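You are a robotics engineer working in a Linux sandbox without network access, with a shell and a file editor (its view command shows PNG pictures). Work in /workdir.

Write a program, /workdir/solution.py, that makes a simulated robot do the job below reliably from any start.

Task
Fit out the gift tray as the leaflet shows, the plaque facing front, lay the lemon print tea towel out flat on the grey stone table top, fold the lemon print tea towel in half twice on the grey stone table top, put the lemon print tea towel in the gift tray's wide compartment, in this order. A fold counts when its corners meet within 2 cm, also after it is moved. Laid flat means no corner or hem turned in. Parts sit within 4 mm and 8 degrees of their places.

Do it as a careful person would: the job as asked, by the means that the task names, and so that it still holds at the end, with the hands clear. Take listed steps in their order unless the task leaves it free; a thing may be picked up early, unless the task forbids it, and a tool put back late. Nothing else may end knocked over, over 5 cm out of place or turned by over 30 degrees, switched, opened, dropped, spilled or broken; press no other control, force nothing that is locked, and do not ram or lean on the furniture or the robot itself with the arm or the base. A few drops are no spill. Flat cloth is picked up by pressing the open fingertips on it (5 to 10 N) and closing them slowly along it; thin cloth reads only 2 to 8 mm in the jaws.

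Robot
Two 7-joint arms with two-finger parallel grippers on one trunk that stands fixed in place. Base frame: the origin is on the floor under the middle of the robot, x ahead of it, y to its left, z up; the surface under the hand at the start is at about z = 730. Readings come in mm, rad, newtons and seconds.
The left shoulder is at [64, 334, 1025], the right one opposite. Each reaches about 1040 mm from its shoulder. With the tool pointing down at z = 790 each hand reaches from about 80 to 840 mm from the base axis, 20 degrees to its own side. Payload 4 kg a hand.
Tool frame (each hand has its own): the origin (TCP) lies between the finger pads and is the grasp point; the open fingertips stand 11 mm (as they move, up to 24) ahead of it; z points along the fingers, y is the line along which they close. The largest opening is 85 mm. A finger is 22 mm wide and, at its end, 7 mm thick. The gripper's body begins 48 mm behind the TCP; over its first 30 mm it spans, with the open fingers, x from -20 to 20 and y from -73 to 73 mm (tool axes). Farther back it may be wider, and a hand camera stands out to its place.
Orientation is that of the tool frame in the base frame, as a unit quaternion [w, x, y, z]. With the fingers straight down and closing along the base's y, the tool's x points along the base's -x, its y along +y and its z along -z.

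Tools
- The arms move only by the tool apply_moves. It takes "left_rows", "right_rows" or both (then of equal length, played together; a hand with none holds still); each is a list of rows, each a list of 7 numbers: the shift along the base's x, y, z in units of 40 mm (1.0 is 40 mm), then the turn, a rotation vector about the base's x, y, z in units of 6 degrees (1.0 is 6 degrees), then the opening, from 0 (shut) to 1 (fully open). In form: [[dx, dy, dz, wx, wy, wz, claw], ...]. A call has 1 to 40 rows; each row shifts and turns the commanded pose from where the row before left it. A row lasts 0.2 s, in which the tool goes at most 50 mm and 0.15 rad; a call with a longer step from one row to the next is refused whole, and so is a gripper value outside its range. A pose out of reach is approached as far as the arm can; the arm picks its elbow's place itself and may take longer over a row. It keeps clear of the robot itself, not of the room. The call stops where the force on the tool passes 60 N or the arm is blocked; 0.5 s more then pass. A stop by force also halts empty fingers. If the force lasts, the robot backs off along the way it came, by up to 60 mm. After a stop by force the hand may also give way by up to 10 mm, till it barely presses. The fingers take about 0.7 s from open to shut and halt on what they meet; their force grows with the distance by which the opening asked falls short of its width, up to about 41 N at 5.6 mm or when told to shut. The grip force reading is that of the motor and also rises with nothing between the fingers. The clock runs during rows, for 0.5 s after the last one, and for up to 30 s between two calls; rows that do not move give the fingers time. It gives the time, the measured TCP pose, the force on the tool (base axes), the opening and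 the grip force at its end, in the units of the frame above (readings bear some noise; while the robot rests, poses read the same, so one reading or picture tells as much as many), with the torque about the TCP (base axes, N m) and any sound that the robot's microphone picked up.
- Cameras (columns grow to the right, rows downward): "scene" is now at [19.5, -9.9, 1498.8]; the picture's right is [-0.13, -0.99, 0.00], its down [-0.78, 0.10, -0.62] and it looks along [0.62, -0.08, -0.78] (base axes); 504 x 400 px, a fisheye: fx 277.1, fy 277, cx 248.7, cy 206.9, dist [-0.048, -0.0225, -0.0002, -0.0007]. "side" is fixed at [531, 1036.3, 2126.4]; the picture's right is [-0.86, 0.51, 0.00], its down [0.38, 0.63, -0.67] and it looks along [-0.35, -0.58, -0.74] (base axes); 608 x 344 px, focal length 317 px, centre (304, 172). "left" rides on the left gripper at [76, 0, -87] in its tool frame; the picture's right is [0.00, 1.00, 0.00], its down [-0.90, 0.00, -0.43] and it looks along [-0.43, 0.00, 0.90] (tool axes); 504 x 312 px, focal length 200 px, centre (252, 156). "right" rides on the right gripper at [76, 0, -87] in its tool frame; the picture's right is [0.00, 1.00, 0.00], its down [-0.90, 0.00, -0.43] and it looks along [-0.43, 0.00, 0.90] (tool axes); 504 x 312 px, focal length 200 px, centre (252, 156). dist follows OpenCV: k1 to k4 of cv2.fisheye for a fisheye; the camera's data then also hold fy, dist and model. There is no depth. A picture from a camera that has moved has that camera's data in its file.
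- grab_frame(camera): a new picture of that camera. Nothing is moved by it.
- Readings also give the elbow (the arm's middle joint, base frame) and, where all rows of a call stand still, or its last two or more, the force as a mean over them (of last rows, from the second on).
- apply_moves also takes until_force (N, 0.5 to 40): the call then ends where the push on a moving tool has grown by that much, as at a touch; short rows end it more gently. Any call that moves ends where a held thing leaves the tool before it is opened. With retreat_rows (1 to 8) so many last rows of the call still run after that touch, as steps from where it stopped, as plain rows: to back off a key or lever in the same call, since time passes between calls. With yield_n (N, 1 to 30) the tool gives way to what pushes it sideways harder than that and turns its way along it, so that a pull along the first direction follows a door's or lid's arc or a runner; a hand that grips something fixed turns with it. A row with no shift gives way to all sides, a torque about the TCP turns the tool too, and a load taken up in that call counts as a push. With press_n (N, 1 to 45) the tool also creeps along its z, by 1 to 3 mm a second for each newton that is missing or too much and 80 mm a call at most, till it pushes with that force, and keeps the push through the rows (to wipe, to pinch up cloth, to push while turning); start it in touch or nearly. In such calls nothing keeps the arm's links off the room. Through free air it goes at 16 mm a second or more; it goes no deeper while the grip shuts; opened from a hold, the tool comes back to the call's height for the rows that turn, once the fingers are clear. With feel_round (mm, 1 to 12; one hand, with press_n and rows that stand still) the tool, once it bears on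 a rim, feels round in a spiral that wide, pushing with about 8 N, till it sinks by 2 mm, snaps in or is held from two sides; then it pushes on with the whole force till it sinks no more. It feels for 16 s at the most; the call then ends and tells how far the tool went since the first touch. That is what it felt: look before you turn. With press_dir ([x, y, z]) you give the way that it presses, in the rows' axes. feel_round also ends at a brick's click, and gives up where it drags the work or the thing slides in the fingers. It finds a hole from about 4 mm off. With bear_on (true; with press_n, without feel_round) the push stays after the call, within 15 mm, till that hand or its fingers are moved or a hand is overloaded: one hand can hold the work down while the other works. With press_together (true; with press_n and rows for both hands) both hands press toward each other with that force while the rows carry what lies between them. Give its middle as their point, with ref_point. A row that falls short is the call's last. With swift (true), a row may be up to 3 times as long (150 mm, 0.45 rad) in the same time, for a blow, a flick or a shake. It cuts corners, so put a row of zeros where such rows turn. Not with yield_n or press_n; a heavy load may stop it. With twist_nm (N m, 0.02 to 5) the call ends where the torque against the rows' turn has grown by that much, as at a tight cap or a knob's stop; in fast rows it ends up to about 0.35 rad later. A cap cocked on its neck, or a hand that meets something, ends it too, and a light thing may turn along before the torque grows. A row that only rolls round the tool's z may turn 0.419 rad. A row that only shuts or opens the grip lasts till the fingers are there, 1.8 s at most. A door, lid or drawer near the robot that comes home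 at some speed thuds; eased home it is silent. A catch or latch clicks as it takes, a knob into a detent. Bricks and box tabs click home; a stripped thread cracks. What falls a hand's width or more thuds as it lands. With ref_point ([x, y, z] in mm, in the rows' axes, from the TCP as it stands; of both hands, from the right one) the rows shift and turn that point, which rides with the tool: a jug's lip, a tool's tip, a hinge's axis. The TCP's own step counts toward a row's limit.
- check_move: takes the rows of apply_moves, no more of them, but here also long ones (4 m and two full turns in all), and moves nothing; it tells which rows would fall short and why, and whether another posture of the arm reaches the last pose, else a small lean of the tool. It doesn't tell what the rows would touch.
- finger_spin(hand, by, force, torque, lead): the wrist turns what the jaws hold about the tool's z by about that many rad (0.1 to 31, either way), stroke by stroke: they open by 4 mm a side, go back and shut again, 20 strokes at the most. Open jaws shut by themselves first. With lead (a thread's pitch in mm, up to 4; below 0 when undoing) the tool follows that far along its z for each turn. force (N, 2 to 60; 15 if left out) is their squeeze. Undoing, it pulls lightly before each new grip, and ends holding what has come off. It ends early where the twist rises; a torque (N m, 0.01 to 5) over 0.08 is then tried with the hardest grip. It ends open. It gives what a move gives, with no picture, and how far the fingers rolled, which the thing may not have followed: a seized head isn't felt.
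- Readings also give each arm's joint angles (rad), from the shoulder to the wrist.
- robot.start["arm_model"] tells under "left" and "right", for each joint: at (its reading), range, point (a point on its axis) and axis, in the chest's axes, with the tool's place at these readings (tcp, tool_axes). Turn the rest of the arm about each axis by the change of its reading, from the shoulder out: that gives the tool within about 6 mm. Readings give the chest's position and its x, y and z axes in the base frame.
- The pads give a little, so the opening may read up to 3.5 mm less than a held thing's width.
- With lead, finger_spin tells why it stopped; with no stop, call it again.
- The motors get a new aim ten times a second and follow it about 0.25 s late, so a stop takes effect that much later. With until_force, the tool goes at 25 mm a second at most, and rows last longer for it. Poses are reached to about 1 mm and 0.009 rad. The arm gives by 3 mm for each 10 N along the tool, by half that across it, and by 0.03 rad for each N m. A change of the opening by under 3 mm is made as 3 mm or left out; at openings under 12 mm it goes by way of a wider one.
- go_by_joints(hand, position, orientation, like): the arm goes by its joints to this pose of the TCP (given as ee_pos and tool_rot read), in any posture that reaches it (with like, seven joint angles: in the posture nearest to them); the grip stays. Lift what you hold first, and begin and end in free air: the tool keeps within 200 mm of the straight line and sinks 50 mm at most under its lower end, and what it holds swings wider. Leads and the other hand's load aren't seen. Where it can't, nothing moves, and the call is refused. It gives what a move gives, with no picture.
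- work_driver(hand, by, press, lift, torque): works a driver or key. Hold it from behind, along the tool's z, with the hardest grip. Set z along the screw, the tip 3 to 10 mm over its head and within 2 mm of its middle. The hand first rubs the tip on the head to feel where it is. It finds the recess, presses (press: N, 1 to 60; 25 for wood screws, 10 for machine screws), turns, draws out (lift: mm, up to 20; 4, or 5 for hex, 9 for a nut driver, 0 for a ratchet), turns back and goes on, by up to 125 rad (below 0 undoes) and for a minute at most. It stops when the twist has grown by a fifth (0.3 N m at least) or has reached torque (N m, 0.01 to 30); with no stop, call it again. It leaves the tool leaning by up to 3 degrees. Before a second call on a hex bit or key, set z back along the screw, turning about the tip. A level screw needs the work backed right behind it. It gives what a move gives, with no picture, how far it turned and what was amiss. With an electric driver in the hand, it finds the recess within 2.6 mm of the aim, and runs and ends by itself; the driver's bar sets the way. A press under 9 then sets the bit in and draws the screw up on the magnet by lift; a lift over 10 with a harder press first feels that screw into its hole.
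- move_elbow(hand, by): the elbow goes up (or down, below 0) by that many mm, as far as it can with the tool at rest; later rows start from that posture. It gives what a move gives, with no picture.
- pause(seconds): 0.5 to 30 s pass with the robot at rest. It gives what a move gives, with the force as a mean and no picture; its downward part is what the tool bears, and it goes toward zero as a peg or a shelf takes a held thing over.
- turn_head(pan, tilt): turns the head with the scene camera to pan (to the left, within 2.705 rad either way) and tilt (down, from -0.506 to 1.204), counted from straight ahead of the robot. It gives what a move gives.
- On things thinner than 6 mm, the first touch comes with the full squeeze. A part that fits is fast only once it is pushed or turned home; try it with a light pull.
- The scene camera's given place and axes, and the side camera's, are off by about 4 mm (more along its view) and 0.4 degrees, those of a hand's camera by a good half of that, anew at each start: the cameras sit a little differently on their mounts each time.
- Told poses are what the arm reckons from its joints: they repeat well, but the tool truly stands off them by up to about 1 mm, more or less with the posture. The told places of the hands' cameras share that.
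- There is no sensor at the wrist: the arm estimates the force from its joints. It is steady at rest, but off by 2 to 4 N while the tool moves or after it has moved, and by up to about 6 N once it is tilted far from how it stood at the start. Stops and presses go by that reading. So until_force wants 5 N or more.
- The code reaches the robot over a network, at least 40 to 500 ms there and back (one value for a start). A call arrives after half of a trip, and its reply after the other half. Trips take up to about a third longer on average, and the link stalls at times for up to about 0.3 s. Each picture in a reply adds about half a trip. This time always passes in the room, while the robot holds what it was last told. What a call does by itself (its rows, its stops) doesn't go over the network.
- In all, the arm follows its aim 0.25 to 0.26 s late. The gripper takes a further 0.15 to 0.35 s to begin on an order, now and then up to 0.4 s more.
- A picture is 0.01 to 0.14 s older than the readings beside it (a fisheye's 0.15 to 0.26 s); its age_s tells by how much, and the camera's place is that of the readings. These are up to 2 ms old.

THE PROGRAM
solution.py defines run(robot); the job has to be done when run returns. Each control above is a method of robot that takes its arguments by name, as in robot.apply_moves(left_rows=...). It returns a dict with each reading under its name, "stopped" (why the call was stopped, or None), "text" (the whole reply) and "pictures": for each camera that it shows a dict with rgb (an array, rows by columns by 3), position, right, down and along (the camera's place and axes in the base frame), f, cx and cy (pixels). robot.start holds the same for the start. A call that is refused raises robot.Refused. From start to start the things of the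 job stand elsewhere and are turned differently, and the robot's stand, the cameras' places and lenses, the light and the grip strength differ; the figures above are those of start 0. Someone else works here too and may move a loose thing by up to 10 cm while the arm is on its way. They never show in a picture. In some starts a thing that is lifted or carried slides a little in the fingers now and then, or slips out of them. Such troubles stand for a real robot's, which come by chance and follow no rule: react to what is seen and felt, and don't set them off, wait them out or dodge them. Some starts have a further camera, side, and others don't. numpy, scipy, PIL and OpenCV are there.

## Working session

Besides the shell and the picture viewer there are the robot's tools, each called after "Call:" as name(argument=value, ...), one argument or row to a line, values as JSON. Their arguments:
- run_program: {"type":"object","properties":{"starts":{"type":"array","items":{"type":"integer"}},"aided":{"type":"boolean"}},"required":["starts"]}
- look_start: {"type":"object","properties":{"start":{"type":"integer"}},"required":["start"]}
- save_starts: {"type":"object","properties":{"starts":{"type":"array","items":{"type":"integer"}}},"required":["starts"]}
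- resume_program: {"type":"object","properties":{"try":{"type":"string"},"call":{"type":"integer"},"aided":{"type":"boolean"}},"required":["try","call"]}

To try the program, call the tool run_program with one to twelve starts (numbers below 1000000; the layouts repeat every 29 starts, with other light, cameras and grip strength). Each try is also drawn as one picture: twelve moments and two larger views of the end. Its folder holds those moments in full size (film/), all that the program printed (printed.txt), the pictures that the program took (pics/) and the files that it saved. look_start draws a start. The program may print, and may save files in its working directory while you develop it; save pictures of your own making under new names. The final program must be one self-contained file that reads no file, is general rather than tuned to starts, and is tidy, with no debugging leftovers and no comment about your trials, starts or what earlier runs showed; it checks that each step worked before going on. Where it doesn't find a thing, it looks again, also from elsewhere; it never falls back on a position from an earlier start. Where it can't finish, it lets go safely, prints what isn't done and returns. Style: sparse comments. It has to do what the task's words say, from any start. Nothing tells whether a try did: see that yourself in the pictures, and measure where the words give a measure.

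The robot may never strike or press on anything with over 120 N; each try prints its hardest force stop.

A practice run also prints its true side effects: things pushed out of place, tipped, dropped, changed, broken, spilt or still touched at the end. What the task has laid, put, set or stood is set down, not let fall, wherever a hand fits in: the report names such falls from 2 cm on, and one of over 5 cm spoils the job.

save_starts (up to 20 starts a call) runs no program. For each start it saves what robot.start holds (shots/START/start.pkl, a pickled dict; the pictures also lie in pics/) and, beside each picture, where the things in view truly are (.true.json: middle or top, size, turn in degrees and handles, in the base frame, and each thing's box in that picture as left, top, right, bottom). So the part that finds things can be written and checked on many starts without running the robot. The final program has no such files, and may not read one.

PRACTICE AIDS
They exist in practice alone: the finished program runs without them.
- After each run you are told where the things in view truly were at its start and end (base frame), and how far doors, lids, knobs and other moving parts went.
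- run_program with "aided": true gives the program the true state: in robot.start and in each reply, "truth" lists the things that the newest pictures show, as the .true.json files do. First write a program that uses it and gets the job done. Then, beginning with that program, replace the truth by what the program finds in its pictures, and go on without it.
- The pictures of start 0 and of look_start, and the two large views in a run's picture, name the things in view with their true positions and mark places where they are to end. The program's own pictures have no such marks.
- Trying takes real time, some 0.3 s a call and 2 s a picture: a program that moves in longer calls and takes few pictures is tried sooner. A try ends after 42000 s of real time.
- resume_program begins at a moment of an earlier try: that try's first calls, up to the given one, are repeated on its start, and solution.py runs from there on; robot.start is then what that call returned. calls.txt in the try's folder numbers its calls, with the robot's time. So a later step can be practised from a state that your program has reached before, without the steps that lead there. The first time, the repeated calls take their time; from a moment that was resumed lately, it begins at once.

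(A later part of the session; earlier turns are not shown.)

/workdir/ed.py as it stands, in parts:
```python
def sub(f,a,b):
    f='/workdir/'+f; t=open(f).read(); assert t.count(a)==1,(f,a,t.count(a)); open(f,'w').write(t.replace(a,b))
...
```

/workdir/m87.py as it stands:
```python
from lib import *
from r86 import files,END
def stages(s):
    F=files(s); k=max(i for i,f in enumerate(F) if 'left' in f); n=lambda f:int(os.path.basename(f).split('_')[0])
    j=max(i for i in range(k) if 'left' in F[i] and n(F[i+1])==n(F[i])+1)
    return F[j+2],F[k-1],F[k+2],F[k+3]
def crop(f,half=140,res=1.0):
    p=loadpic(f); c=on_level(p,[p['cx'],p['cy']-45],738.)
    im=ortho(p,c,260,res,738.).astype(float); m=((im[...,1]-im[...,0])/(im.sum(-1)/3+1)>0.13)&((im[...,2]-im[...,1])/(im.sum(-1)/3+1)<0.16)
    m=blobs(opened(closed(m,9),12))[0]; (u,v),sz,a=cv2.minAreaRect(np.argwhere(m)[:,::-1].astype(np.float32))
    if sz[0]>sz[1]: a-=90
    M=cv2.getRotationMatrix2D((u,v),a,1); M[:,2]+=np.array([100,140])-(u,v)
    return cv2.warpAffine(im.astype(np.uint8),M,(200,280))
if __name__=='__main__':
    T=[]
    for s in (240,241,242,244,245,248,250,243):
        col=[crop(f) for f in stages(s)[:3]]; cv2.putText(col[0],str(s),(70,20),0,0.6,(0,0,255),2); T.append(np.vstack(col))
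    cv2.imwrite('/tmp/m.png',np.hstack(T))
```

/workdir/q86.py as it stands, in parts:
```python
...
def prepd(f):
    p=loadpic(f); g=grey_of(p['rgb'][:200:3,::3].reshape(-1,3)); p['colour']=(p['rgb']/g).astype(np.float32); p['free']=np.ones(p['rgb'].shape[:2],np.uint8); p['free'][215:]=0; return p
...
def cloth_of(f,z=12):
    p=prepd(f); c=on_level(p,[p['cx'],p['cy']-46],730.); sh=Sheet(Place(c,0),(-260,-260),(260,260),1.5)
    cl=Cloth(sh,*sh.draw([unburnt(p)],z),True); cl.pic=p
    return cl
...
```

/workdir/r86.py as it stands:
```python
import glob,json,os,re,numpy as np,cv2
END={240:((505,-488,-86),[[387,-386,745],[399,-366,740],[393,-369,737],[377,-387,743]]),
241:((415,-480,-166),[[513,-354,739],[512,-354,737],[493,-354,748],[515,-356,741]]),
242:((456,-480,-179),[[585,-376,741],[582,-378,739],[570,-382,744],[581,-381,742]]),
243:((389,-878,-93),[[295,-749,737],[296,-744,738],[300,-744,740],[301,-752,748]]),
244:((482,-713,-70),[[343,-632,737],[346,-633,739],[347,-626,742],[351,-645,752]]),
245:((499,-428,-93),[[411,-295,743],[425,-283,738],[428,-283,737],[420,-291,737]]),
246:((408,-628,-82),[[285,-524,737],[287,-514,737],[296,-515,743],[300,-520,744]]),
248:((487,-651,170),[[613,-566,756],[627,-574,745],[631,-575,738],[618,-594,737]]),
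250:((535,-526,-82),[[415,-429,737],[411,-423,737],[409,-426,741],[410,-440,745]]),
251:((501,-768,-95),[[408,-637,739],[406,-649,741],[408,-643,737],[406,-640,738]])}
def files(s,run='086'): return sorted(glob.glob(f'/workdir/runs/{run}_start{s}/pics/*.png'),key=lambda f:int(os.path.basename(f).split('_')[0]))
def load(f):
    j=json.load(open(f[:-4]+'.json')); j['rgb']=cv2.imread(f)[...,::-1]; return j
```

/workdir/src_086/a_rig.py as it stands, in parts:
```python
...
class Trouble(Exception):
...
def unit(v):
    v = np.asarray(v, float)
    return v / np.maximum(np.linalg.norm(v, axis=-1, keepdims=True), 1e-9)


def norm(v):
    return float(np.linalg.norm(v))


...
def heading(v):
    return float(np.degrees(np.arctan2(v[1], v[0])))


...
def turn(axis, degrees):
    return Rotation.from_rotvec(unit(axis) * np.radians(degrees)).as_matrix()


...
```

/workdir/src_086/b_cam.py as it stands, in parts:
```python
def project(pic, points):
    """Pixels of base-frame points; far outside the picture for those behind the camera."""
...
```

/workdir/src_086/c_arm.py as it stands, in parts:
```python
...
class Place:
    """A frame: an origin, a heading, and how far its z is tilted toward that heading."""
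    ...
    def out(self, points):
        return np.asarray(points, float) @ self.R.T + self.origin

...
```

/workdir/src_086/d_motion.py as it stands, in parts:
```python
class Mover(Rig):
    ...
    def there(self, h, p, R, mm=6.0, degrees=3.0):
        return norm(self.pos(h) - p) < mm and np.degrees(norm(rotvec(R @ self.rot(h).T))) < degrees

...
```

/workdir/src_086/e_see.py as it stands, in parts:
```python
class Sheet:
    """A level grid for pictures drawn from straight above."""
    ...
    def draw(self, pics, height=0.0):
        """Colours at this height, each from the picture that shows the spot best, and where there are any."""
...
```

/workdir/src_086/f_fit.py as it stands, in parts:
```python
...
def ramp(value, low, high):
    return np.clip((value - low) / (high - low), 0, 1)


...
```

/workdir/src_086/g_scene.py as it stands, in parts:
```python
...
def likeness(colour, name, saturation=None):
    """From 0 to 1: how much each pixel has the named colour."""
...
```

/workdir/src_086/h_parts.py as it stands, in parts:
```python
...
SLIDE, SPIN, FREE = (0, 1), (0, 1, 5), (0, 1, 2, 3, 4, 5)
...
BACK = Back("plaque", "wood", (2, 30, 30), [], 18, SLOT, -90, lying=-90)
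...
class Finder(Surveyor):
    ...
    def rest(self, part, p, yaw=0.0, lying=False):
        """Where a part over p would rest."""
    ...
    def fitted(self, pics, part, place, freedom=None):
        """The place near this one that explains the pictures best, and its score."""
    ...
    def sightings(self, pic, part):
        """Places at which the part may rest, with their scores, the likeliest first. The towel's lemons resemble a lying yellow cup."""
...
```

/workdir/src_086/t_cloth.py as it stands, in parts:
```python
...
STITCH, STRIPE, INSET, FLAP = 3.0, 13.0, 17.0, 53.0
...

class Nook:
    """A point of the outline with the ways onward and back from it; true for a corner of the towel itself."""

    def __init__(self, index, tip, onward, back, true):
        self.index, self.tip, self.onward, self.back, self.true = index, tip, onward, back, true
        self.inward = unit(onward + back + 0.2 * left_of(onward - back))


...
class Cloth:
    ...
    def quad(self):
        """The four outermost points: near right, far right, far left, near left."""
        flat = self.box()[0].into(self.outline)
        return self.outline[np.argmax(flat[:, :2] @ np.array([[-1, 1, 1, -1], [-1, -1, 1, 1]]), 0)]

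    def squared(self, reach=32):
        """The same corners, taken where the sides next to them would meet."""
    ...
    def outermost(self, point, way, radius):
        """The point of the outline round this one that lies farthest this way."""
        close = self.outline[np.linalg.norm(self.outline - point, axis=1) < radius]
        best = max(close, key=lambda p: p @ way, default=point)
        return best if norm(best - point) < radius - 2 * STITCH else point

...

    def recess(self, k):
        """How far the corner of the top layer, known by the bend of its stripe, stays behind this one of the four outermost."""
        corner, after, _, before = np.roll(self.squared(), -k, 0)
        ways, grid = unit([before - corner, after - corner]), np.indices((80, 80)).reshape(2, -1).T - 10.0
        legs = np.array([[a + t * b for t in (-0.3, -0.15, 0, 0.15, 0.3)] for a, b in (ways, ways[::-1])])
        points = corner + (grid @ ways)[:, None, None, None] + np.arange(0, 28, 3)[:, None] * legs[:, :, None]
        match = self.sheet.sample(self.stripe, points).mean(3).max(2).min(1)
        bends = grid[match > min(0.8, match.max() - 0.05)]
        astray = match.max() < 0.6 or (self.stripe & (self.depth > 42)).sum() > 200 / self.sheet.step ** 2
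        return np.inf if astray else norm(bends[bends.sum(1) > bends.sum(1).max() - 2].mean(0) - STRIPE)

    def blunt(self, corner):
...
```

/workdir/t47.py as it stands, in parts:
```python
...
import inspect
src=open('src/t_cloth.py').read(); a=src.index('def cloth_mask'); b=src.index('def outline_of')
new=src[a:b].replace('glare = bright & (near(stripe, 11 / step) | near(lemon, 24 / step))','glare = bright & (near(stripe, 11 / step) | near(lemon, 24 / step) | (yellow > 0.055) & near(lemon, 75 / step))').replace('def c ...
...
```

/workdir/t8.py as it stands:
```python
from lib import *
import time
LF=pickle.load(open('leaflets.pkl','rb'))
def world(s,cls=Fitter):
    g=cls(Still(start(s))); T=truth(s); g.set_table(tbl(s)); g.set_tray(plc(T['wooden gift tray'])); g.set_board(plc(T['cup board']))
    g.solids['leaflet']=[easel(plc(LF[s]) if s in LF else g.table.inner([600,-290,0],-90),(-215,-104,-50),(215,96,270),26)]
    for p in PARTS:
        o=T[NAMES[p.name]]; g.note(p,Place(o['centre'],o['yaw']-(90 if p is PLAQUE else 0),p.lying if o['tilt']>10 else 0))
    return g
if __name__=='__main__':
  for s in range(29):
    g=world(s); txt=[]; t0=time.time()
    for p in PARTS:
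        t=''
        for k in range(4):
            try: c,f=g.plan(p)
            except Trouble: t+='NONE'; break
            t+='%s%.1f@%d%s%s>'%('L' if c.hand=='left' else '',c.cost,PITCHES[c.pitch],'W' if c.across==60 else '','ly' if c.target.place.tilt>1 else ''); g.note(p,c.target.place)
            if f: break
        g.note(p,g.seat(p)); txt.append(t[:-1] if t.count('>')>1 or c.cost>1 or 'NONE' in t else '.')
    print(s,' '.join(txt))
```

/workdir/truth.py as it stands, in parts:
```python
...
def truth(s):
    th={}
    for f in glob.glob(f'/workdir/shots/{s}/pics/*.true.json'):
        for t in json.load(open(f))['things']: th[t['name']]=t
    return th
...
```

```bash
cd /workdir && cat ed.py; cat lib.py | head -30; cat > e87.py <<'EOF'
from ed import sub
sub('src/t_cloth.py','''    def recess(self, k):
        """How far the corner of the top layer, known by the bend of its stripe, stays behind this one of the four outermost."""
''','''    def top_corner(self, k):
        """The corner of the top layer, known by the bend of its stripe, at this one of the four outermost."""
''')
sub('src/t_cloth.py','''        astray = match.max() < 0.6 or (self.stripe & (self.depth > 42)).sum() > 200 / self.sheet.step ** 2
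        return np.inf if astray else norm(bends[bends.sum(1) > bends.sum(1).max() - 2].mean(0) - STRIPE)
''','''        if match.max() < 0.6 or (self.stripe & (self.depth > 42)).sum() > 200 / self.sheet.step ** 2:
            raise Trouble("the hems of the fold do not meet")
        return corner + (bends[bends.sum(1) > bends.sum(1).max() - 2].mean(0) - STRIPE) @ ways

    def recess(self, k):
        return norm(self.top_corner(k) - self.squared()[k])

    def notch(self, k):
        """How much is missing from this corner."""
        return np.linalg.norm(self.outline - self.squared()[k], axis=1).min()
''')
sub('src/t_cloth.py','''class Nook:
''','''def height_at(point, pics):
    """The height above a point at which two pictures agree best on what lies there."""
    sheet = Sheet(Place(point, 0), (-11, -11), (12, 12), 1)
    return max(range(45), key=lambda z: np.corrcoef([sheet.draw([pic], z)[0][..., 0].ravel() for pic in pics])[0, 1])


class Nook:
''')
EOF
python3 e87.py; cat > y87.py <<'EOF'
from q86 import *
for n,f,c,f1,q in pickle.load(open('/tmp/D.pkl','rb')):
    cl=cloth_of(f); k=np.linalg.norm(cl.quad()-q,axis=1).argmin(); g=max(norm(a-b) for a in c for b in c)
    try:
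        t=cl.top_corner(k); r=cl.recess(k)
    except Trouble: print(n,'gap %.0f'%g,'astray'); continue
    h=height_at(t+15*unit(cl.middle-t),[cl.pic,prepd(f1)])-6 if f1 else np.nan
    print(n,'gap %.0f'%g,'recess %.1f notch %.1f h %.0f true h %.0f'%(r,cl.notch(k),h,c[:,2].max()-6),'-> %.1f'%max(np.hypot(r,max((h if f1 else c[:,2].max()-6)-2,0)),1.35*cl.notch(k)))
EOF
time python3 y87.py
```

```text
def sub(f,a,b):
    f='/workdir/'+f; t=open(f).read(); assert t.count(a)==1,(f,a,t.count(a)); open(f,'w').write(t.replace(a,b))
def cut(f,a,z,b):
    """replace from a up to (not including) z"""
    f='/workdir/'+f; t=open(f).read(); assert t.count(a)==1,(f,a,t.count(a)); i=t.index(a); j=t.index(z,i+len(a)) if z else len(t); open(f,'w').write(t[:i]+b+t[j:])
import glob,json,pickle,os,sys
exec(''.join(open(f).read() for f in sorted(glob.glob('/workdir/src/[a-y]_*.py'))))
from mont import mont
from truth import truth,start
def loadpic(f):
    p=json.load(open(f[:-4]+'.json'))
    p={k:(np.array(v,float) if isinstance(v,list) else v) for k,v in p.items()}
    p['rgb']=cv2.imread(f)[...,::-1].copy()
    return p
def lastrun(k=-1): return sorted(glob.glob('/workdir/runs/*'),key=lambda f:int(os.path.basename(f).split('_')[0]))[k]
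def ortho(pic,c,half,res,z):
    a=np.arange(-half,half,res)
    X,Y=np.meshgrid(c[0]-a,c[1]-a,indexing='ij')
    uv=project(pic,np.stack([X,Y,X*0+z],-1)).astype(np.float32)
    return cv2.remap(pic['rgb'],uv[...,0],uv[...,1],cv2.INTER_CUBIC)[...,::-1].copy()
def tbl(s):
    T=truth(s%29)['grey stone table top']; y=T['yaw']-90; return Place(at(T['top'],730)-400*direction(y),y)
def rpose(r,h):
    w,x,y,z=r[h+'_tool_rot']; return np.array(r[h+'_ee_pos']),Rotation.from_quat([x,y,z,w]).as_matrix()
class Still:
    def __init__(s,st): s.start=st
def replay(run,cls,s=None):
    """yields (g, camera, prepared picture, log entry) for each grab_frame of a run"""
    s=int(run.split('start')[1]) if s is None else s; g=cls(Still(start(s%29))); L=pickle.load(open(f'/workdir/runs/{run}/log.pkl','rb'))
    fs=[f for f in sorted(glob.glob(f'/workdir/runs/{run}/pics/*.png'),key=lambda f:int(os.path.basename(f).split('_')[0])) if not os.path.basename(f).startswith('000')]; k=0; out=[]
    for e in L:
        g.now.update(e[2])
        if e[0]=='grab_frame':
            if k<len(fs): out.append((e[1]['camera'],fs[k],dict(g.now),e))
            k+=1
086_240 gap 31 recess 18.2 notch 15.1 h 7 true h 9 -> 20.4
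086_241 gap 23 recess 18.3 notch 7.1 h 11 true h 12 -> 20.4
086_242 gap 16 recess 14.2 notch 2.9 h 6 true h 8 -> 14.7
086_243 gap 14 recess 9.3 notch 3.0 h 10 true h 12 -> 12.2
086_244 gap 22 recess 19.1 notch 5.9 h 6 true h 16 -> 19.5
086_245 gap 22 recess 12.3 notch 13.5 h 10 true h 7 -> 18.2
086_246 gap 17 recess 18.2 notch 7.3 h 8 true h 8 -> 19.2
086_248 gap 34 recess 15.7 notch 4.6 h 12 true h 20 -> 18.6
086_250 gap 19 recess 17.1 notch 4.9 h 8 true h 9 -> 18.1
086_251 gap 12 recess 12.6 notch 4.0 h 3 true h 5 -> 12.7
082_196 gap 13 recess 9.9 notch 6.2 h nan true h 8 -> 11.6
084_217 gap 11 recess 4.7 notch 2.9 h nan true h 7 -> 6.8
084_218 gap 14 recess 12.4 notch 1.9 h nan true h 6 -> 13.0
084_219 gap 14 recess 15.9 notch 9.9 h nan true h 6 -> 16.4
084_224 gap 12 recess 10.6 notch 4.8 h nan true h 10 -> 13.3
084_225 gap 34 recess 17.1 notch 4.2 h nan true h 28 -> 31.1
084_227 gap 81 recess 14.5 notch 18.3 h nan true h 20 -> 24.7
085_229 gap 6 recess 9.2 notch 4.4 h nan true h 6 -> 10.0
085_231 gap 13 recess 11.2 notch 6.0 h nan true h 6 -> 11.9
085_232 gap 26 recess 20.6 notch 11.7 h nan true h 7 -> 21.2
085_232 gap 10 recess 10.0 notch 4.4 h nan true h 10 -> 12.8
085_234 gap 15 recess 14.2 notch 3.3 h nan true h 11 -> 16.8
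085_235 gap 18 recess 12.9 notch 4.9 h nan true h 20 -> 22.1
085_236 gap 14 recess 9.2 notch 6.3 h nan true h 6 -> 10.1
085_236 gap 11 recess 12.7 notch 4.1 h nan true h 9 -> 14.5
085_237 gap 17 recess 19.7 notch 9.7 h nan true h 13 -> 22.6
085_238 gap 23 recess 13.0 notch 5.9 h nan true h 12 -> 16.4
085_239 gap 16 recess 10.4 notch 3.2 h nan true h 15 -> 16.7
real	0m4.446s
user	0m4.353s
sys	0m0.305s
```

```bash
cd /workdir && cat l86.py; grep -n "def peer" -A32 src/h_parts.py; grep -n "def rest" -A14 src/h_parts.py; grep -n "def confirmed" -A16 src/h_parts.py; grep -n "def locate" -A36 src/h_parts.py
```

```text
from t8 import *
from q86 import prepd
from r86 import files
def cands(self):
    n, run = len(self.outline), np.arange(5, 40); out=[]
    for j, i in {tuple(int(np.argmax(self.outline @ direction(yaw + off))) for off in (50, -50)) for yaw in range(0, 360, 15)}:
        left, right = self.outline[[j, i]]
        if i==j: continue
        forward = left_of(unit(right - left)); arc=(i+np.arange((j-i)%n+1))%n; d=(self.outline-left)@forward
        out.append(dict(ends=np.array([left,right]),len=norm(left-right),ahead=d.max(),behind=self.hemmed[(j + run) % n].mean() + self.hemmed[i - run].mean(),
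            corners=sum(norm(c.tip - tip) < 25 for c in self.corners for tip in (left, right)),notch=-d[arc].min(),hem=self.hemmed[arc].mean(),arc=len(arc)*STITCH))
    return out
if __name__=='__main__':
  R=[]
  for d in sorted(glob.glob('runs/08[0245]_*'))[int(sys.argv[1])::2]:
    Lg=pickle.load(open(d+'/log.pkl','rb')); s=int(d.split('start')[1]); F=iter([f for f in files(s,d[5:8]) if '/000_' not in f]); tb=tbl(s%29); sheet=Sheet(tb,(-40,-300),(600,640),2.0)
    views=[]; cur=None; tw=None
    for name,a,r,_ in Lg:
        if name=='grab_frame':
            f=next(F,None); t=[o for o in r.get('truth') or [] if 'own_corners' in o and 'towel' in o['name']]
            if f and t and a['camera']=='right' and json.load(open(f[:-4]+'.json'))['position'][2]>1115:
                if cur is None: cur=dict(F=[],pin={},tw=t[0]); views.append(cur)
                cur['F'].append(f)
        elif name=='apply_moves' and views:
            if a.get('press_n')==8:
                for h in HANDS:
                    if a.get(h+'_rows'): views[-1]['pin'][h]=np.array(r[h+'_ee_pos'])
            if 'press_n' in a: cur=None
    for k,v in enumerate(views[:-1]):
        if len(v['pin'])==2 and v['tw']['lies_open']<0.72:
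            try: c=Cloth(sheet,*sheet.draw([unburnt(prepd(f)) for f in v['F'][-2:]],3),True)
            except Trouble: continue
            P=np.array(list(v['pin'].values()))[:,:2]; dist=lambda e:min(np.linalg.norm(np.array(e)[::q,:2]-P,axis=1).max() for q in (1,-1))
            C=cands(c); b=min(C,key=lambda x:dist(x['ends'])); H=min([dist(l.ends) for l in c.hem_lines()],default=99)
            T=np.array(v['tw']['own_corners'])[:,:2]; dd=np.linalg.norm(T[:,None]-P,axis=2)
            R.append(dict(b,run=d,k=k,F=v['F'],miss=dist(b['ends']),hemline=H,now=v['tw']['lies_open'],later=[w['tw']['lies_open'] for w in views[k+1:k+12]],near=dd.min(0),which=dd.argmin(0),C=C,T=T))
  pickle.dump(R,open('/tmp/l%s.pkl'%sys.argv[1],'wb')); print(len(R))
225:    def peer(self, part, place, eye):
226-        """From two slanting close looks, the place of a part that may lean or lie on something, and its score."""
227-        facing = part is PLAQUE and place.tilt < 45
228-        middle = place.yaw + 180 if facing else self.arm[FITS].azimuth(place.origin)
229-        swings = np.array([70, 50, 90, 30, 110, 10, -20]) / (1 + facing)
230-        pics = [self.look(FITS, place.origin, 210, middle + side * swings, 52 if facing else 30) for side in (-1, 1)]
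231-        turned = [place.R]
232-        if isinstance(part, Plaque):
233-            turned += [turn(axis, degrees) @ place.R for axis in place.R.T[1:] for degrees in (-45, -22, 22, 45)]
234-        else:
235-            turned += [Place(UP, place.yaw + yaw, tilt).R for tilt in range(0, 181, 20) for yaw in range(0, 360, 30 if part.round else 360)]
236-        found, ray = [], (eye - place.origin) / (eye - place.origin)[2]
237-        for rise in range(-16, 49, 8):
238-            places = [Place(place.origin + rise * ray, 0, R=R) for R in turned]
239-            judges = [part.judge(pic, places[0], self.tray) for pic in pics]
240-            found += ranked((each, sum(judge(each) for judge in judges)) for each in places)[:2]
241-        place, score = ranked(self.fitted(pics, part, each, FREE) for each, _ in ranked(found)[:5])[0]
242-        yaws = [place.yaw, place.yaw + 180, heading(place.R[:, 2]), heading(-place.R[:, 2])]
243-        rests = [self.rest(part, place.origin, yaw, 45 < place.tilt < 135) for yaw in yaws]
244-        return ranked([(place, score - (1 if part is CANDLE and place.tilt > 135 else 0.03))] + [self.fitted(pics, part, each) for each in rests])[0]
245-
246-    def suspects(self, part, last):
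247-        """How and where the part may show, and whence it was seen: near its last place first, then all over the table."""
248-        known = [(part, place, place.origin + UP) for each, place in self.places.items() if each is part]
249-        yield from (each for each in known if part is PLAQUE and norm(each[1].origin - last) < 150)
250-        u, v, _ = np.clip(self.table.into(last), [170, -380, 0], [380, 420, 0])
251-        for spot in ((v, u), (330, 200), (60, 200), (-200, 200), (-400, 200), (480, 250), (150, 420), (-150, 420)):
252-            with suppress(Trouble):
253-                pic = self.overview(*spot, 80 * ramp(spot[0], -400, 0))
254-                for side in (PLAQUE, BACK) if part is PLAQUE else (part,):
255-                    yield from [(side, place, pic["position"]) for place, score in self.sightings(pic, side)[:3] if score > side.faint]
256-            yield from known
257-
51:    def resting(self, ground, yaw, lying=False):
52-        return Place(ground + min(self.half[0], 19.3) * UP, yaw, self.lying) if lying else Place(ground + self.half[2] * UP, yaw)
53-
54-    def lies_flat(self, place):
55-        return not self.round and abs(place.R[2, 0]) > 0.95
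56-
57-    def solid(self, place):
58-        if self.round and place.tilt < 10:
59-            return post(place.origin, self.half[0], self.half[2])
60-        return box(place, -self.half, self.half)
61-
62-    def across(self, side):
63-        return 2 * self.half[0 if side % 180 else 1]
64-
65-    def likeness(self, pic):
--
160:    def rest(self, part, p, yaw=0.0, lying=False):
161-        """Where a part over p would rest."""
162-        seat = self.seat(part).origin
163-        if norm(at(p, seat[2]) - seat) < 9 and not lying:
164-            return Place(at(p, seat[2]), yaw)
165-        board, tray = (place.into(at(p, 0))[:2] for place in (self.board, self.tray))
166-        if all(abs(tray) < (142, 130)):
167-            top = INSERT_TOP if tray[0] > 58 else TRAY_FLOOR
168-        else:
169-            top = BOARD_TOP * all(abs(board) < BOARD_HALF + 7 * (not lying))
170-        return part.resting(at(p, self.floor() + top), yaw, lying)
171-
172-    def fitted(self, pics, part, place, freedom=None):
173-        """The place near this one that explains the pictures best, and its score."""
174-        judges = [part.judge(pic, place, self.tray) for pic in pics]
272:    def confirmed(self, pic, part, place, within=9.0):
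273-        """The place of a part as a close picture shows it, None if it isn't about there."""
274-        found, score = self.fitted([pic], part, place)
275-        return found if score > 0.77 * part.enough and norm(found.origin - place.origin) < within else None
276-
277-    def centred(self, pic, place):
278-        """The standing divider, shifted along its length till it lies between the ends of its top edge."""
279-        ends = np.array([[0, 1, 0], [0, -1, 0]])
280-        offsets, clear = falls(pic, -pic["colour"][..., 1], place.out((ends + UP) * DIVIDER.half), ends @ place.R.T, 9)
281-        return place.inner(offsets @ ends / 2) if clear.all() else place
258:    def locate(self, part, last):
259-        """Gives the part, or its back if that is what shows."""
260-        tried = []
261-        for side, place, eye in self.suspects(part, last):
262-            if self.table.into(place.origin)[0] > 15 and all(norm(place.origin - spot) > 20 for each, spot in tried if each is side):
263-                tried.append((side, place.origin))
264-                with suppress(Trouble):
265-                    place, score = self.peer(side, place, eye)
266-                    unmoved = side is part and part in self.places and norm(place.origin - self.places[part].origin) < 6
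267-                    if score > side.enough * (0.8 if unmoved else 1) and self.table.into(place.origin)[0] > 15:
268-                        self.note(side, place)
269-                        return side
270-        raise Lost(f"the {part.name} is not to be seen")
271-
272-    def confirmed(self, pic, part, place, within=9.0):
273-        """The place of a part as a close picture shows it, None if it isn't about there."""
274-        found, score = self.fitted([pic], part, place)
275-        return found if score > 0.77 * part.enough and norm(found.origin - place.origin) < within else None
276-
277-    def centred(self, pic, place):
278-        """The standing divider, shifted along its length till it lies between the ends of its top edge."""
279-        ends = np.array([[0, 1, 0], [0, -1, 0]])
280-        offsets, clear = falls(pic, -pic["colour"][..., 1], place.out((ends + UP) * DIVIDER.half), ends @ place.R.T, 9)
281-        return place.inner(offsets @ ends / 2) if clear.all() else place
```

```bash
cd /workdir && sed -n 28,50p src/h_parts.py; sed -n 95,158p src/h_parts.py; sed -n 172,190p src/h_parts.py; cat > p248.py <<'EOF'
from t8 import *
from q86 import prepd
d='runs/086_start247/pics/%s_right.png'
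g=world(15)
o,R=pickle.load(open('/tmp/back.pkl','rb')); place=Place(o,0,R=R); part=BACK
print(o,place.yaw,place.tilt,place.out(part.corners)[:,2].min(), R.round(2))
pics=[prepd(d%167),prepd(d%171)]; pic=prepd(d%175)
print('free',g.fitted(pics,part,place,FREE)[1])
yaws = [place.yaw, place.yaw + 180, heading(place.R[:, 2]), heading(-place.R[:, 2])]
for yaw in yaws:
    r=g.rest(part, place.origin, yaw, 45 < place.tilt < 135); f,s=g.fitted(pics,part,r); print(round(yaw),r.origin.round(1),f.origin.round(1),round(f.yaw),round(f.tilt),round(s,3))
    for a in range(0,360,90):
        q=Place(f.origin,0,R=turn(f.R[:,0],a)@f.R); ff,s=g.fitted([pic],BACK,q); print('   ',a,ff.origin.round(1),round(s,2),round(norm(ff.origin-q.origin),1))
EOF
time python3 p248.py
```

```text
    y, z = grid_of(np.arange(-29, 29.5), np.arange(-16, 29.5)).T
    colours = np.tile([1.0, 0.95, 0.85], (len(y), 1))
    green, yellow = (0.2, 0.45, 0.15), (1.0, 0.85, 0.15)
    for a, b, wide, high, colour in ((-11.5, 7.5, 4, 7, green), (-9.5, 24, 6, 4, green), (9.5, 17, 5, 6, green),
                                     (3.3, 9.5, 7.5, 11.5, yellow), (0, -10, 19, 3, (0.7, 0.68, 0.68))):
        colours[np.hypot((y - a) / wide, (z - b) / high) < 1] = colour
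    colours[np.maximum(abs(y), z) == 28] = (0.2, 0.2, 0.4)
    colours = ndimage.gaussian_filter(colours.reshape(59, -1, 3), (0.8, 1.3, 0)).reshape(-1, 3)
    return np.c_[0 * y + 2, y, z], colours - colours.mean(0)


class Part:
    """A thing that goes into the tray. Its frame is at its middle, with z up and a plate's face toward x."""

    faint, enough = 0.52, 0.77
    patches = [(False, (0, 0, 24)), (False, (0, 0, 10)), (True, (0, 0, 0)), (True, (0, 0, -11))]

    def __init__(self, name, colour, half, pieces, grip, seat, seat_yaw=0, lying=90, sunk=(8, INSERT_TOP)):
        self.name, self.colour, self.half, self.pieces = name, colour, np.array(half, float), pieces
        self.grip, self.seat, self.seat_yaw, self.lying = grip * UP, at(seat, sunk[0] + half[2]), seat_yaw, lying
        self.round, self.depth = half[0] == half[1], sunk[1] - sunk[0]
        self.corners = grid_of(*[(-1, 1)] * 3) * self.half

        return np.maximum(seen, (r >= 250) & (b < 0.5 * g) & near(opened(seen > 0.7, 1), 12))


class Plaque(Part):
    faint, enough = 0.44, 0.64
    patches = [(lying, (2, 3.3, 9.5)) for lying in (False, True)]
    spots, colours = plaque_print()

    def judge(self, pic, near, tray):
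        def score(place):
            eye = unit(place.into(pic["position"]))
            uv = project(pic, place.out(self.spots)).astype(np.float32)[None]
            free = cv2.remap(pic["free"], uv, None, cv2.INTER_NEAREST)[0] > 0
            if eye[0] < 0.2 or free.mean() < 0.6:
                return 0.0
            seen = cv2.remap(pic["colour"], uv, None, cv2.INTER_LINEAR)[0, free]
            return float(unit((seen - seen.mean(0)).ravel()) @ unit(self.colours[free].ravel()))
        return score


class Back(Plaque):
    """The plaque with its plain wooden back taken for the face."""

    faint, enough = 0.42, 0.62
    profiles = np.array([grid_of((2,), np.arange(-24, 25, 3.2), (8, 16, 23, 26.5, 29, 31, 33.5, 37)) @ turn([1, 0, 0], a) for a in range(0, 360, 90)])

    def scores(self, pic, points):
        """How sharply the colour steps at all four edges, from an even wood colour within."""
        uv = project(pic, points).astype(np.float32).reshape(len(points), -1, 2)
        colour, wood = (cv2.remap(image, uv, None, cv2.INTER_LINEAR).reshape(len(points), 8, 8, 8, -1) for image in (pic["colour"], self.likeness(pic)))
        colour = np.log(colour + 0.05)
        step = np.linalg.norm(np.array([0, 0, 0.2, -0.5, -0.2, 0.2, 0.5, -0.2]) @ colour.mean(2), axis=-1)
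        sharp = np.minimum(step / np.sqrt(colour[..., 2:, :].var((2, 3)).sum(-1) + 0.03 ** 2), 1)
        even = ramp(-colour[..., :3, :].std((1, 2, 3)).mean(-1), -0.14, -0.07)
        return np.sort(sharp)[:, :5].mean(1) * even * ramp(wood[..., :3, 0].mean((1, 2, 3)), 0.2, 0.8)

    def judge(self, pic, near, tray):
        return lambda place: float(self.scores(pic, place.out(self.profiles)[None])[0])


RING = lathe((0, RING_RADIUS + 2, 1), (0, 14, 0), (0.1, 14, 0))
CUP = lathe((-26, 13, 1), (-14, 15, 1), (3, 18.5, 0), (19, 19.6, 1), (26, 20.3, 1)) + lathe((26, 17.3, 0), (26, 17.3, 0))
LEMON = lathe((-25, 15, 1), (-13, 16, 1), (-5, 18.7, 1), (3, 19.5, 1), (11, 17.7, 1), (18, 13, 1), (24, 5, 1))
SLAT = [(grid_of((-3, 3), (-133, 133), (-23, 23)), 1)]
DIVIDER = Part("divider", "brown", (3, 133, 23), SLAT, 8, GROOVES, sunk=(TRAY_FLOOR, TRAY_TOP))
PLAQUE = Plaque("plaque", "yellow", (2, 30, 30), [], 18, SLOT, -90, lying=-90)
BACK = Back("plaque", "wood", (2, 30, 30), [], 18, SLOT, -90, lying=-90)
CANDLE = Candle("candle", "orange", (19.5, 19.5, 25), LEMON, 6, RINGS["orange"])
CUPS = [Part(colour + " cup", colour, (20.3, 20.3, 26), CUP, 14, RINGS[colour], lying=79) for colour in ("green", "yellow", "blue")]
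PARTS = [DIVIDER, PLAQUE, CANDLE] + CUPS


class Finder(Surveyor):
    """Finds the parts, standing or lying."""

    def __init__(self, robot):
        super().__init__(robot)
        self.places = {}

    def note(self, part, place):
        self.places[part], self.solids[part.name] = place, [part.solid(place)]

    def seat(self, part):
        return self.tray.inner(part.seat, part.seat_yaw)
    def fitted(self, pics, part, place, freedom=None):
        """The place near this one that explains the pictures best, and its score."""
        judges = [part.judge(pic, place, self.tray) for pic in pics]
        freedom = freedom or (SLIDE if part.round and place.tilt < 10 else SPIN)
        axes = (np.eye(6) * np.repeat([1, 57 / part.half.max()], 3))[list(freedom)]
        misfit = lambda x: -np.mean([judge(place.moved(x @ axes)) for judge in judges])
        start = min(grid_of(*[range(-6, 7, 3)] * 2) @ np.eye(2, len(axes)), key=misfit)
        simplex = start + 2.5 * np.eye(len(axes) + 1, len(axes))
        best = minimize(misfit, start, method="Nelder-Mead", options=dict(initial_simplex=simplex, xatol=0.08, fatol=1, maxfev=60 * len(axes)))
        return place.moved(best.x @ axes), -best.fun

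    def guesses(self, pic, part):
        """Places at which the part would give the patches of its colour."""
        on_table = box(self.table, (0, -TABLE_HALF, 0), (640, TABLE_HALF + 20, 99))(on_level(pic, pixels(pic), self.floor() + 25)) < 0
        mask = (part.likeness(pic) > 0.4) & on_table
        if part not in CUPS:
            mask = opened(mask, 1 + (part is CANDLE))
        for blob in blobs(near(mask, 2), 60):
            outline = cv2.convexHull(pixels(pic)[blob & mask].astype(np.float32))[:, 0]
[ 546.1153698  -222.18488681  724.98373654] 29.683265337114648 90.00595604563254 721.5959046622465 [[-0.02 -0.49 -0.87]
 [ 0.04  0.87 -0.5 ]
 [ 1.   -0.05 -0.  ]]
free 0.7766404018010579
30 [ 546.1 -222.2  732. ] [ 544.2 -225.4  732. ] 30 90 0.68
    0 [ 541.1 -225.3  732. ] 0.19 3.1
    90 [ 541.1 -225.3  732. ] 0.19 3.1
    180 [ 541.1 -225.3  732. ] 0.19 3.1
    270 [ 541.1 -225.3  732. ] 0.19 3.1
210 [ 546.1 -222.2  732. ] [ 544.2 -225.4  732. ] -150 90 0.68
    0 [ 541.1 -225.3  732. ] 0.19 3.1
    90 [ 541.1 -225.3  732. ] 0.19 3.1
    180 [ 541.1 -225.3  732. ] 0.19 3.1
    270 [ 541.1 -225.3  732. ] 0.19 3.1
-150 [ 546.1 -222.2  732. ] [ 544.2 -225.4  732. ] -150 90 0.68
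    0 [ 541.1 -225.3  732. ] 0.19 3.1
    90 [ 541.1 -225.3  732. ] 0.19 3.1
    180 [ 541.1 -225.3  732. ] 0.19 3.1
    270 [ 541.1 -225.3  732. ] 0.19 3.1
30 [ 546.1 -222.2  732. ] [ 544.2 -225.4  732. ] 30 90 0.68
    0 [ 541.1 -225.3  732. ] 0.19 3.1
    90 [ 541.1 -225.3  732. ] 0.19 3.1
    180 [ 541.1 -225.3  732. ] 0.19 3.1
    270 [ 541.1 -225.3  732. ] 0.19 3.1
real	0m0.795s
user	0m0.928s
sys	0m0.059s
```

```bash
cd /workdir && cat >> p248.py <<'EOF'
ims=[]
for p in pics+[pic]:
    im=p['rgb'][...,::-1].copy(); im=cv2.resize(im,None,fx=3,fy=3,interpolation=cv2.INTER_CUBIC)
    for pl,c in ((place,(0,0,255)),(f,(0,255,0))):
        uv=project(p,pl.out(np.array([[2,-30,-30],[2,30,-30],[2,30,30],[2,-30,30.]])))*3+1
        cv2.polylines(im,[uv.astype(np.int32)],True,c,1)
    u,v=uv.mean(0).astype(int); ims.append(cv2.getRectSubPix(im,(480,480),(float(u),float(v))))
    print(p['position'].round(), g.fitted([p],BACK,place)[1],g.fitted([p],BACK,f)[1], g.fitted([p],BACK,f)[0].origin.round(1))
cv2.imwrite('/tmp/m.png',np.hstack(ims))
EOF
python3 p248.py | tail -3; grep -i plaque runs/086_start247/*.txt | head -5; ls runs/086_start247
```

```text
[ 509. -169.  932.] 0.9259862653707917 0.8071751636141729 [ 538.3 -220.6  732. ]
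[ 536. -286.  932.] 0.8966913353060744 0.7246862106684143 [ 544.  -225.6  732. ]
[ 534. -220.  922.] 0.2547225150779844 0.18624967748142776 [ 541.1 -225.3  732. ]
runs/086_start247/printed.txt:Not done: fit out the tray; make room on the table; lay out the towel, fold it twice and put it in the tray; slide the tray and the board back (the plaque is not in its place).
calls.txt
film
film.png
pics
printed.txt
solution.py
```

View /tmp/m.png

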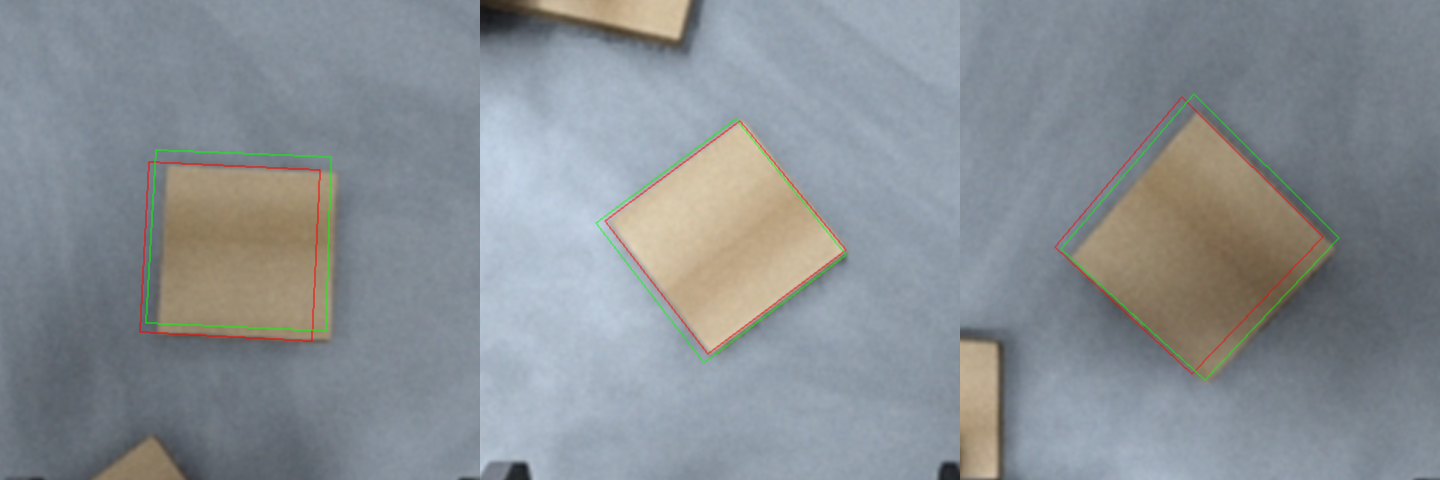

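```bash
cd /workdir && cat > p249.py <<'EOF'
from t8 import *
from q86 import prepd
d='runs/086_start247/pics/%s_right.png'
g=world(15); print([ (k,v['size']) for k,v in truth(15).items() if 'plaque' in k])
def parts(self,pic,points):
        uv = project(pic, points).astype(np.float32).reshape(len(points), -1, 2)
        colour, wood = (cv2.remap(image, uv, None, cv2.INTER_LINEAR).reshape(len(points), 8, 8, 8, -1) for image in (pic["colour"], self.likeness(pic)))
        colour = np.log(colour + 0.05)
        step = np.linalg.norm(np.array([0, 0, 0.2, -0.5, -0.2, 0.2, 0.5, -0.2]) @ colour.mean(2), axis=-1)
        sharp = np.minimum(step / np.sqrt(colour[..., 2:, :].var((2, 3)).sum(-1) + 0.03 ** 2), 1)
        c=colour[..., :3, :]
        return sharp.round(2), c.std((1, 2, 3)).round(3), (c-c.mean(-1,keepdims=True)).std((1,2,3)).round(3), wood[..., :3, 0].mean((1, 2, 3))
for k,o in ((167,(538.3,-220.6)),(171,(544,-225.6)),(175,(541,-225.3)),(175,(540,-223)),(175,(539,-224))):
    pic=prepd(d%k); pl=g.rest(BACK,np.array([*o,732.]),30,True); print(k,parts(BACK,pic,pl.out(BACK.profiles)[None]))
F=sorted(glob.glob('runs/086_start247/pics/*_right.png'))
print([f[-13:-10] for f in F if int(f[-13:-10])>160])
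EOF
python3 p249.py; grep -n "BACK" *.py | grep -v "^solution\|^p24" | cut -c1-140 | head -20
```

```text
[('gift plaque', [60.0, 4.0, 60.0])]
167 (array([[0.81, 0.9 , 0.89, 0.84, 0.85, 0.72, 0.85, 0.8 ]]), array([[0.045, 0.057, 0.082]], dtype=float32), array([[0.019, 0.006, 0.023]], dtype=float32), array([0.9996362], dtype=float32))
171 (array([[0.59, 0.85, 0.75, 0.8 , 0.81, 0.7 , 0.84, 0.76]]), array([[0.045, 0.062, 0.082]], dtype=float32), array([[0.019, 0.004, 0.019]], dtype=float32), array([0.93060255], dtype=float32))
175 (array([[0.66, 0.48, 0.61, 0.71, 0.89, 0.85, 0.88, 0.9 ]]), array([[0.106, 0.123, 0.134]], dtype=float32), array([[0.02 , 0.007, 0.021]], dtype=float32), array([0.9997185], dtype=float32))
175 (array([[0.72, 0.55, 0.35, 0.52, 0.83, 0.77, 1.  , 0.98]]), array([[0.106, 0.123, 0.136]], dtype=float32), array([[0.021, 0.007, 0.023]], dtype=float32), array([0.9998319], dtype=float32))
175 (array([[0.42, 0.33, 0.34, 0.34, 1.  , 0.93, 1.  , 1.  ]]), array([[0.105, 0.12 , 0.134]], dtype=float32), array([[0.02 , 0.007, 0.022]], dtype=float32), array([0.99989396], dtype=float32))
['164', '167', '171', '173', '175', '181', '184', '186', '190', '193', '195', '198', '203', '206', '209', '212', '215', '218', '220', '225', '228', '231', '234', '237', '239', '242', '247', '250', '252', '256', '259', '261', '263', '269', '272', '274', '277', '281', '283', '285', '288', '291', '293', '297', '300', '302', '304', '307', '311', '313', '316', '319', '321', '323', '327', '330', '332', '335', '338', '340', '343', '346', '349', '351', '354', '358', '362', '364']
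e1.py:17:                for side in (PLAQUE, BACK) if part is PLAQUE else (part,):
e1.py:43:        place, spot = self.places[BACK], self.bench(PLAQUE, FITS) + BACK.half[2] * UP
e1.py:44:        sources = [Holds(self, BACK, Place(place.origin, 0, R=turn(place.R[:, 0], a) @ place.R)) for a in range(0, 360, 90)]
e1.py:45:        targets = [Holds(self, BACK, Place(spot - 25 * direction(yaw), yaw, 14)) for yaw in range(0, 360, 30)]
e1.py:131:                    if self.is_near''','''                    if self.locate(part, last) is BACK:
e1.py:132:                        self.places[part] = self.places[BACK]
e1.py:134:                        last = self.places[BACK].origin
t72.py:3:for s,name,lo,part in ((195,'gift plaque',5,BACK),(198,'gift plaque',5,BACK),(197,'citrus candle',5,CANDLE),(197,'gift plaque',5,BA
t72.py:9:        if pic['position'][2]<1080 and part is BACK: continue
t72.py:12:            e=norm(r[0][0].origin-tr); print('c%d %.2f'%(c,r[0][1]),'e%.1f'%e if e<15 else 'X',('y%.0f'%(wrap(4*(r[0][0].yaw-T[nam
```

```bash
cd /workdir && cat t72.py; cat > p250.py <<'EOF'
from t8 import *
from q86 import prepd
g=world(15)
F=[f for f in sorted(glob.glob('runs/086_start247/pics/*_right.png')) if json.load(open(f[:-4]+'.json'))['position'][2]>1080 and '/000' not in f]
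for f in F[::3][:9]:
    print(f[-13:-10],[(p.origin.round()[:2].tolist(),round(s,2)) for p,s in g.sightings(prepd(f),BACK)[:3]])
EOF
time python3 p250.py; python3 - <<'EOF'
from ed import sub
sub('src/h_parts.py','''from an even wood colour within."""''','''from a wood colour within that is even but for shade."""''')
sub('src/h_parts.py','''        even = ramp(-colour[..., :3, :].std((1, 2, 3)).mean(-1), -0.14, -0.07)
''','''        even = ramp(-(colour - 0.45 * colour.mean(-1, keepdims=True))[..., :3, :].std((1, 2, 3)).mean(-1), -0.14, -0.07)
''')
EOF
time python3 p250.py
```

```text
from lib import *
import time
for s,name,lo,part in ((195,'gift plaque',5,BACK),(198,'gift plaque',5,BACK),(197,'citrus candle',5,CANDLE),(197,'gift plaque',5,BACK),(199,'gift plaque',5,BACK)):
    Lg=pickle.load(open(f'runs/082_start{s}/log.pkl','rb')); idx=[i+1 for i,e in enumerate(Lg) if e[0]=='grab_frame' and e[1]['camera']=='right']
    print('\n',s,part.name,end=': ')
    for c,(g,tag,get,T) in zip(idx,tagged(f'082_start{s}')):
        if c<lo: continue
        pic=get(); t=time.time(); tr=np.array(T[name]['centre'],float)
        if pic['position'][2]<1080 and part is BACK: continue
        r=g.sightings(pic,part)
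        if r and r[0][1]>0.35:
            e=norm(r[0][0].origin-tr); print('c%d %.2f'%(c,r[0][1]),'e%.1f'%e if e<15 else 'X',('y%.0f'%(wrap(4*(r[0][0].yaw-T[name]['yaw']))/4) if e<15 and part is BACK else ''),end='| ')
print(time.time()-t)
009 [([444.0, -741.0], np.float64(0.25)), ([294.0, -722.0], np.float64(0.24)), ([400.0, -731.0], np.float64(0.22))]
082 [([477.0, -118.0], np.float64(0.0)), ([477.0, -118.0], np.float64(0.0)), ([477.0, -118.0], np.float64(0.0))]
114 [([375.0, -67.0], np.float64(0.38)), ([376.0, -65.0], np.float64(0.38)), ([375.0, -67.0], np.float64(0.36))]
186 [([547.0, -225.0], np.float64(0.81)), ([547.0, -225.0], np.float64(0.81)), ([547.0, -225.0], np.float64(0.81))]
218 [([541.0, -228.0], np.float64(0.75)), ([541.0, -228.0], np.float64(0.75)), ([541.0, -228.0], np.float64(0.75))]
252 [([547.0, -225.0], np.float64(0.76)), ([547.0, -225.0], np.float64(0.76)), ([547.0, -225.0], np.float64(0.76))]
283 [([541.0, -228.0], np.float64(0.77)), ([541.0, -228.0], np.float64(0.77)), ([541.0, -228.0], np.float64(0.77))]
313 [([547.0, -225.0], np.float64(0.77)), ([547.0, -225.0], np.float64(0.77)), ([547.0, -225.0], np.float64(0.77))]
340 [([541.0, -228.0], np.float64(0.72)), ([541.0, -228.0], np.float64(0.72)), ([541.0, -228.0], np.float64(0.72))]
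009 [([459.0, -783.0], np.float64(0.3)), ([293.0, -721.0], np.float64(0.28)), ([288.0, -738.0], np.float64(0.28))]
082 [([512.0, -128.0], np.float64(0.14)), ([479.0, -120.0], np.float64(0.06)), ([473.0, -122.0], np.float64(0.04))]
114 [([375.0, -67.0], np.float64(0.38)), ([376.0, -65.0], np.float64(0.38)), ([320.0, -621.0], np.float64(0.33))]
186 [([547.0, -225.0], np.float64(0.81)), ([547.0, -225.0], np.float64(0.81)), ([549.0, -223.0], np.float64(0.52))]
218 [([541.0, -228.0], np.float64(0.81)), ([541.0, -228.0], np.float64(0.81)), ([541.0, -228.0], np.float64(0.81))]
252 [([547.0, -225.0], np.float64(0.76)), ([547.0, -225.0], np.float64(0.76)), ([547.0, -225.0], np.float64(0.76))]
283 [([541.0, -227.0], np.float64(0.81)), ([541.0, -227.0], np.float64(0.81)), ([541.0, -228.0], np.float64(0.81))]
313 [([547.0, -225.0], np.float64(0.77)), ([547.0, -225.0], np.float64(0.77)), ([547.0, -225.0], np.float64(0.77))]
340 [([541.0, -227.0], np.float64(0.78)), ([541.0, -227.0], np.float64(0.78)), ([541.0, -227.0], np.float64(0.78))]
real	0m8.805s
user	0m8.190s
sys	0m1.137s

real	0m9.957s
user	0m9.491s
sys	0m1.053s
```

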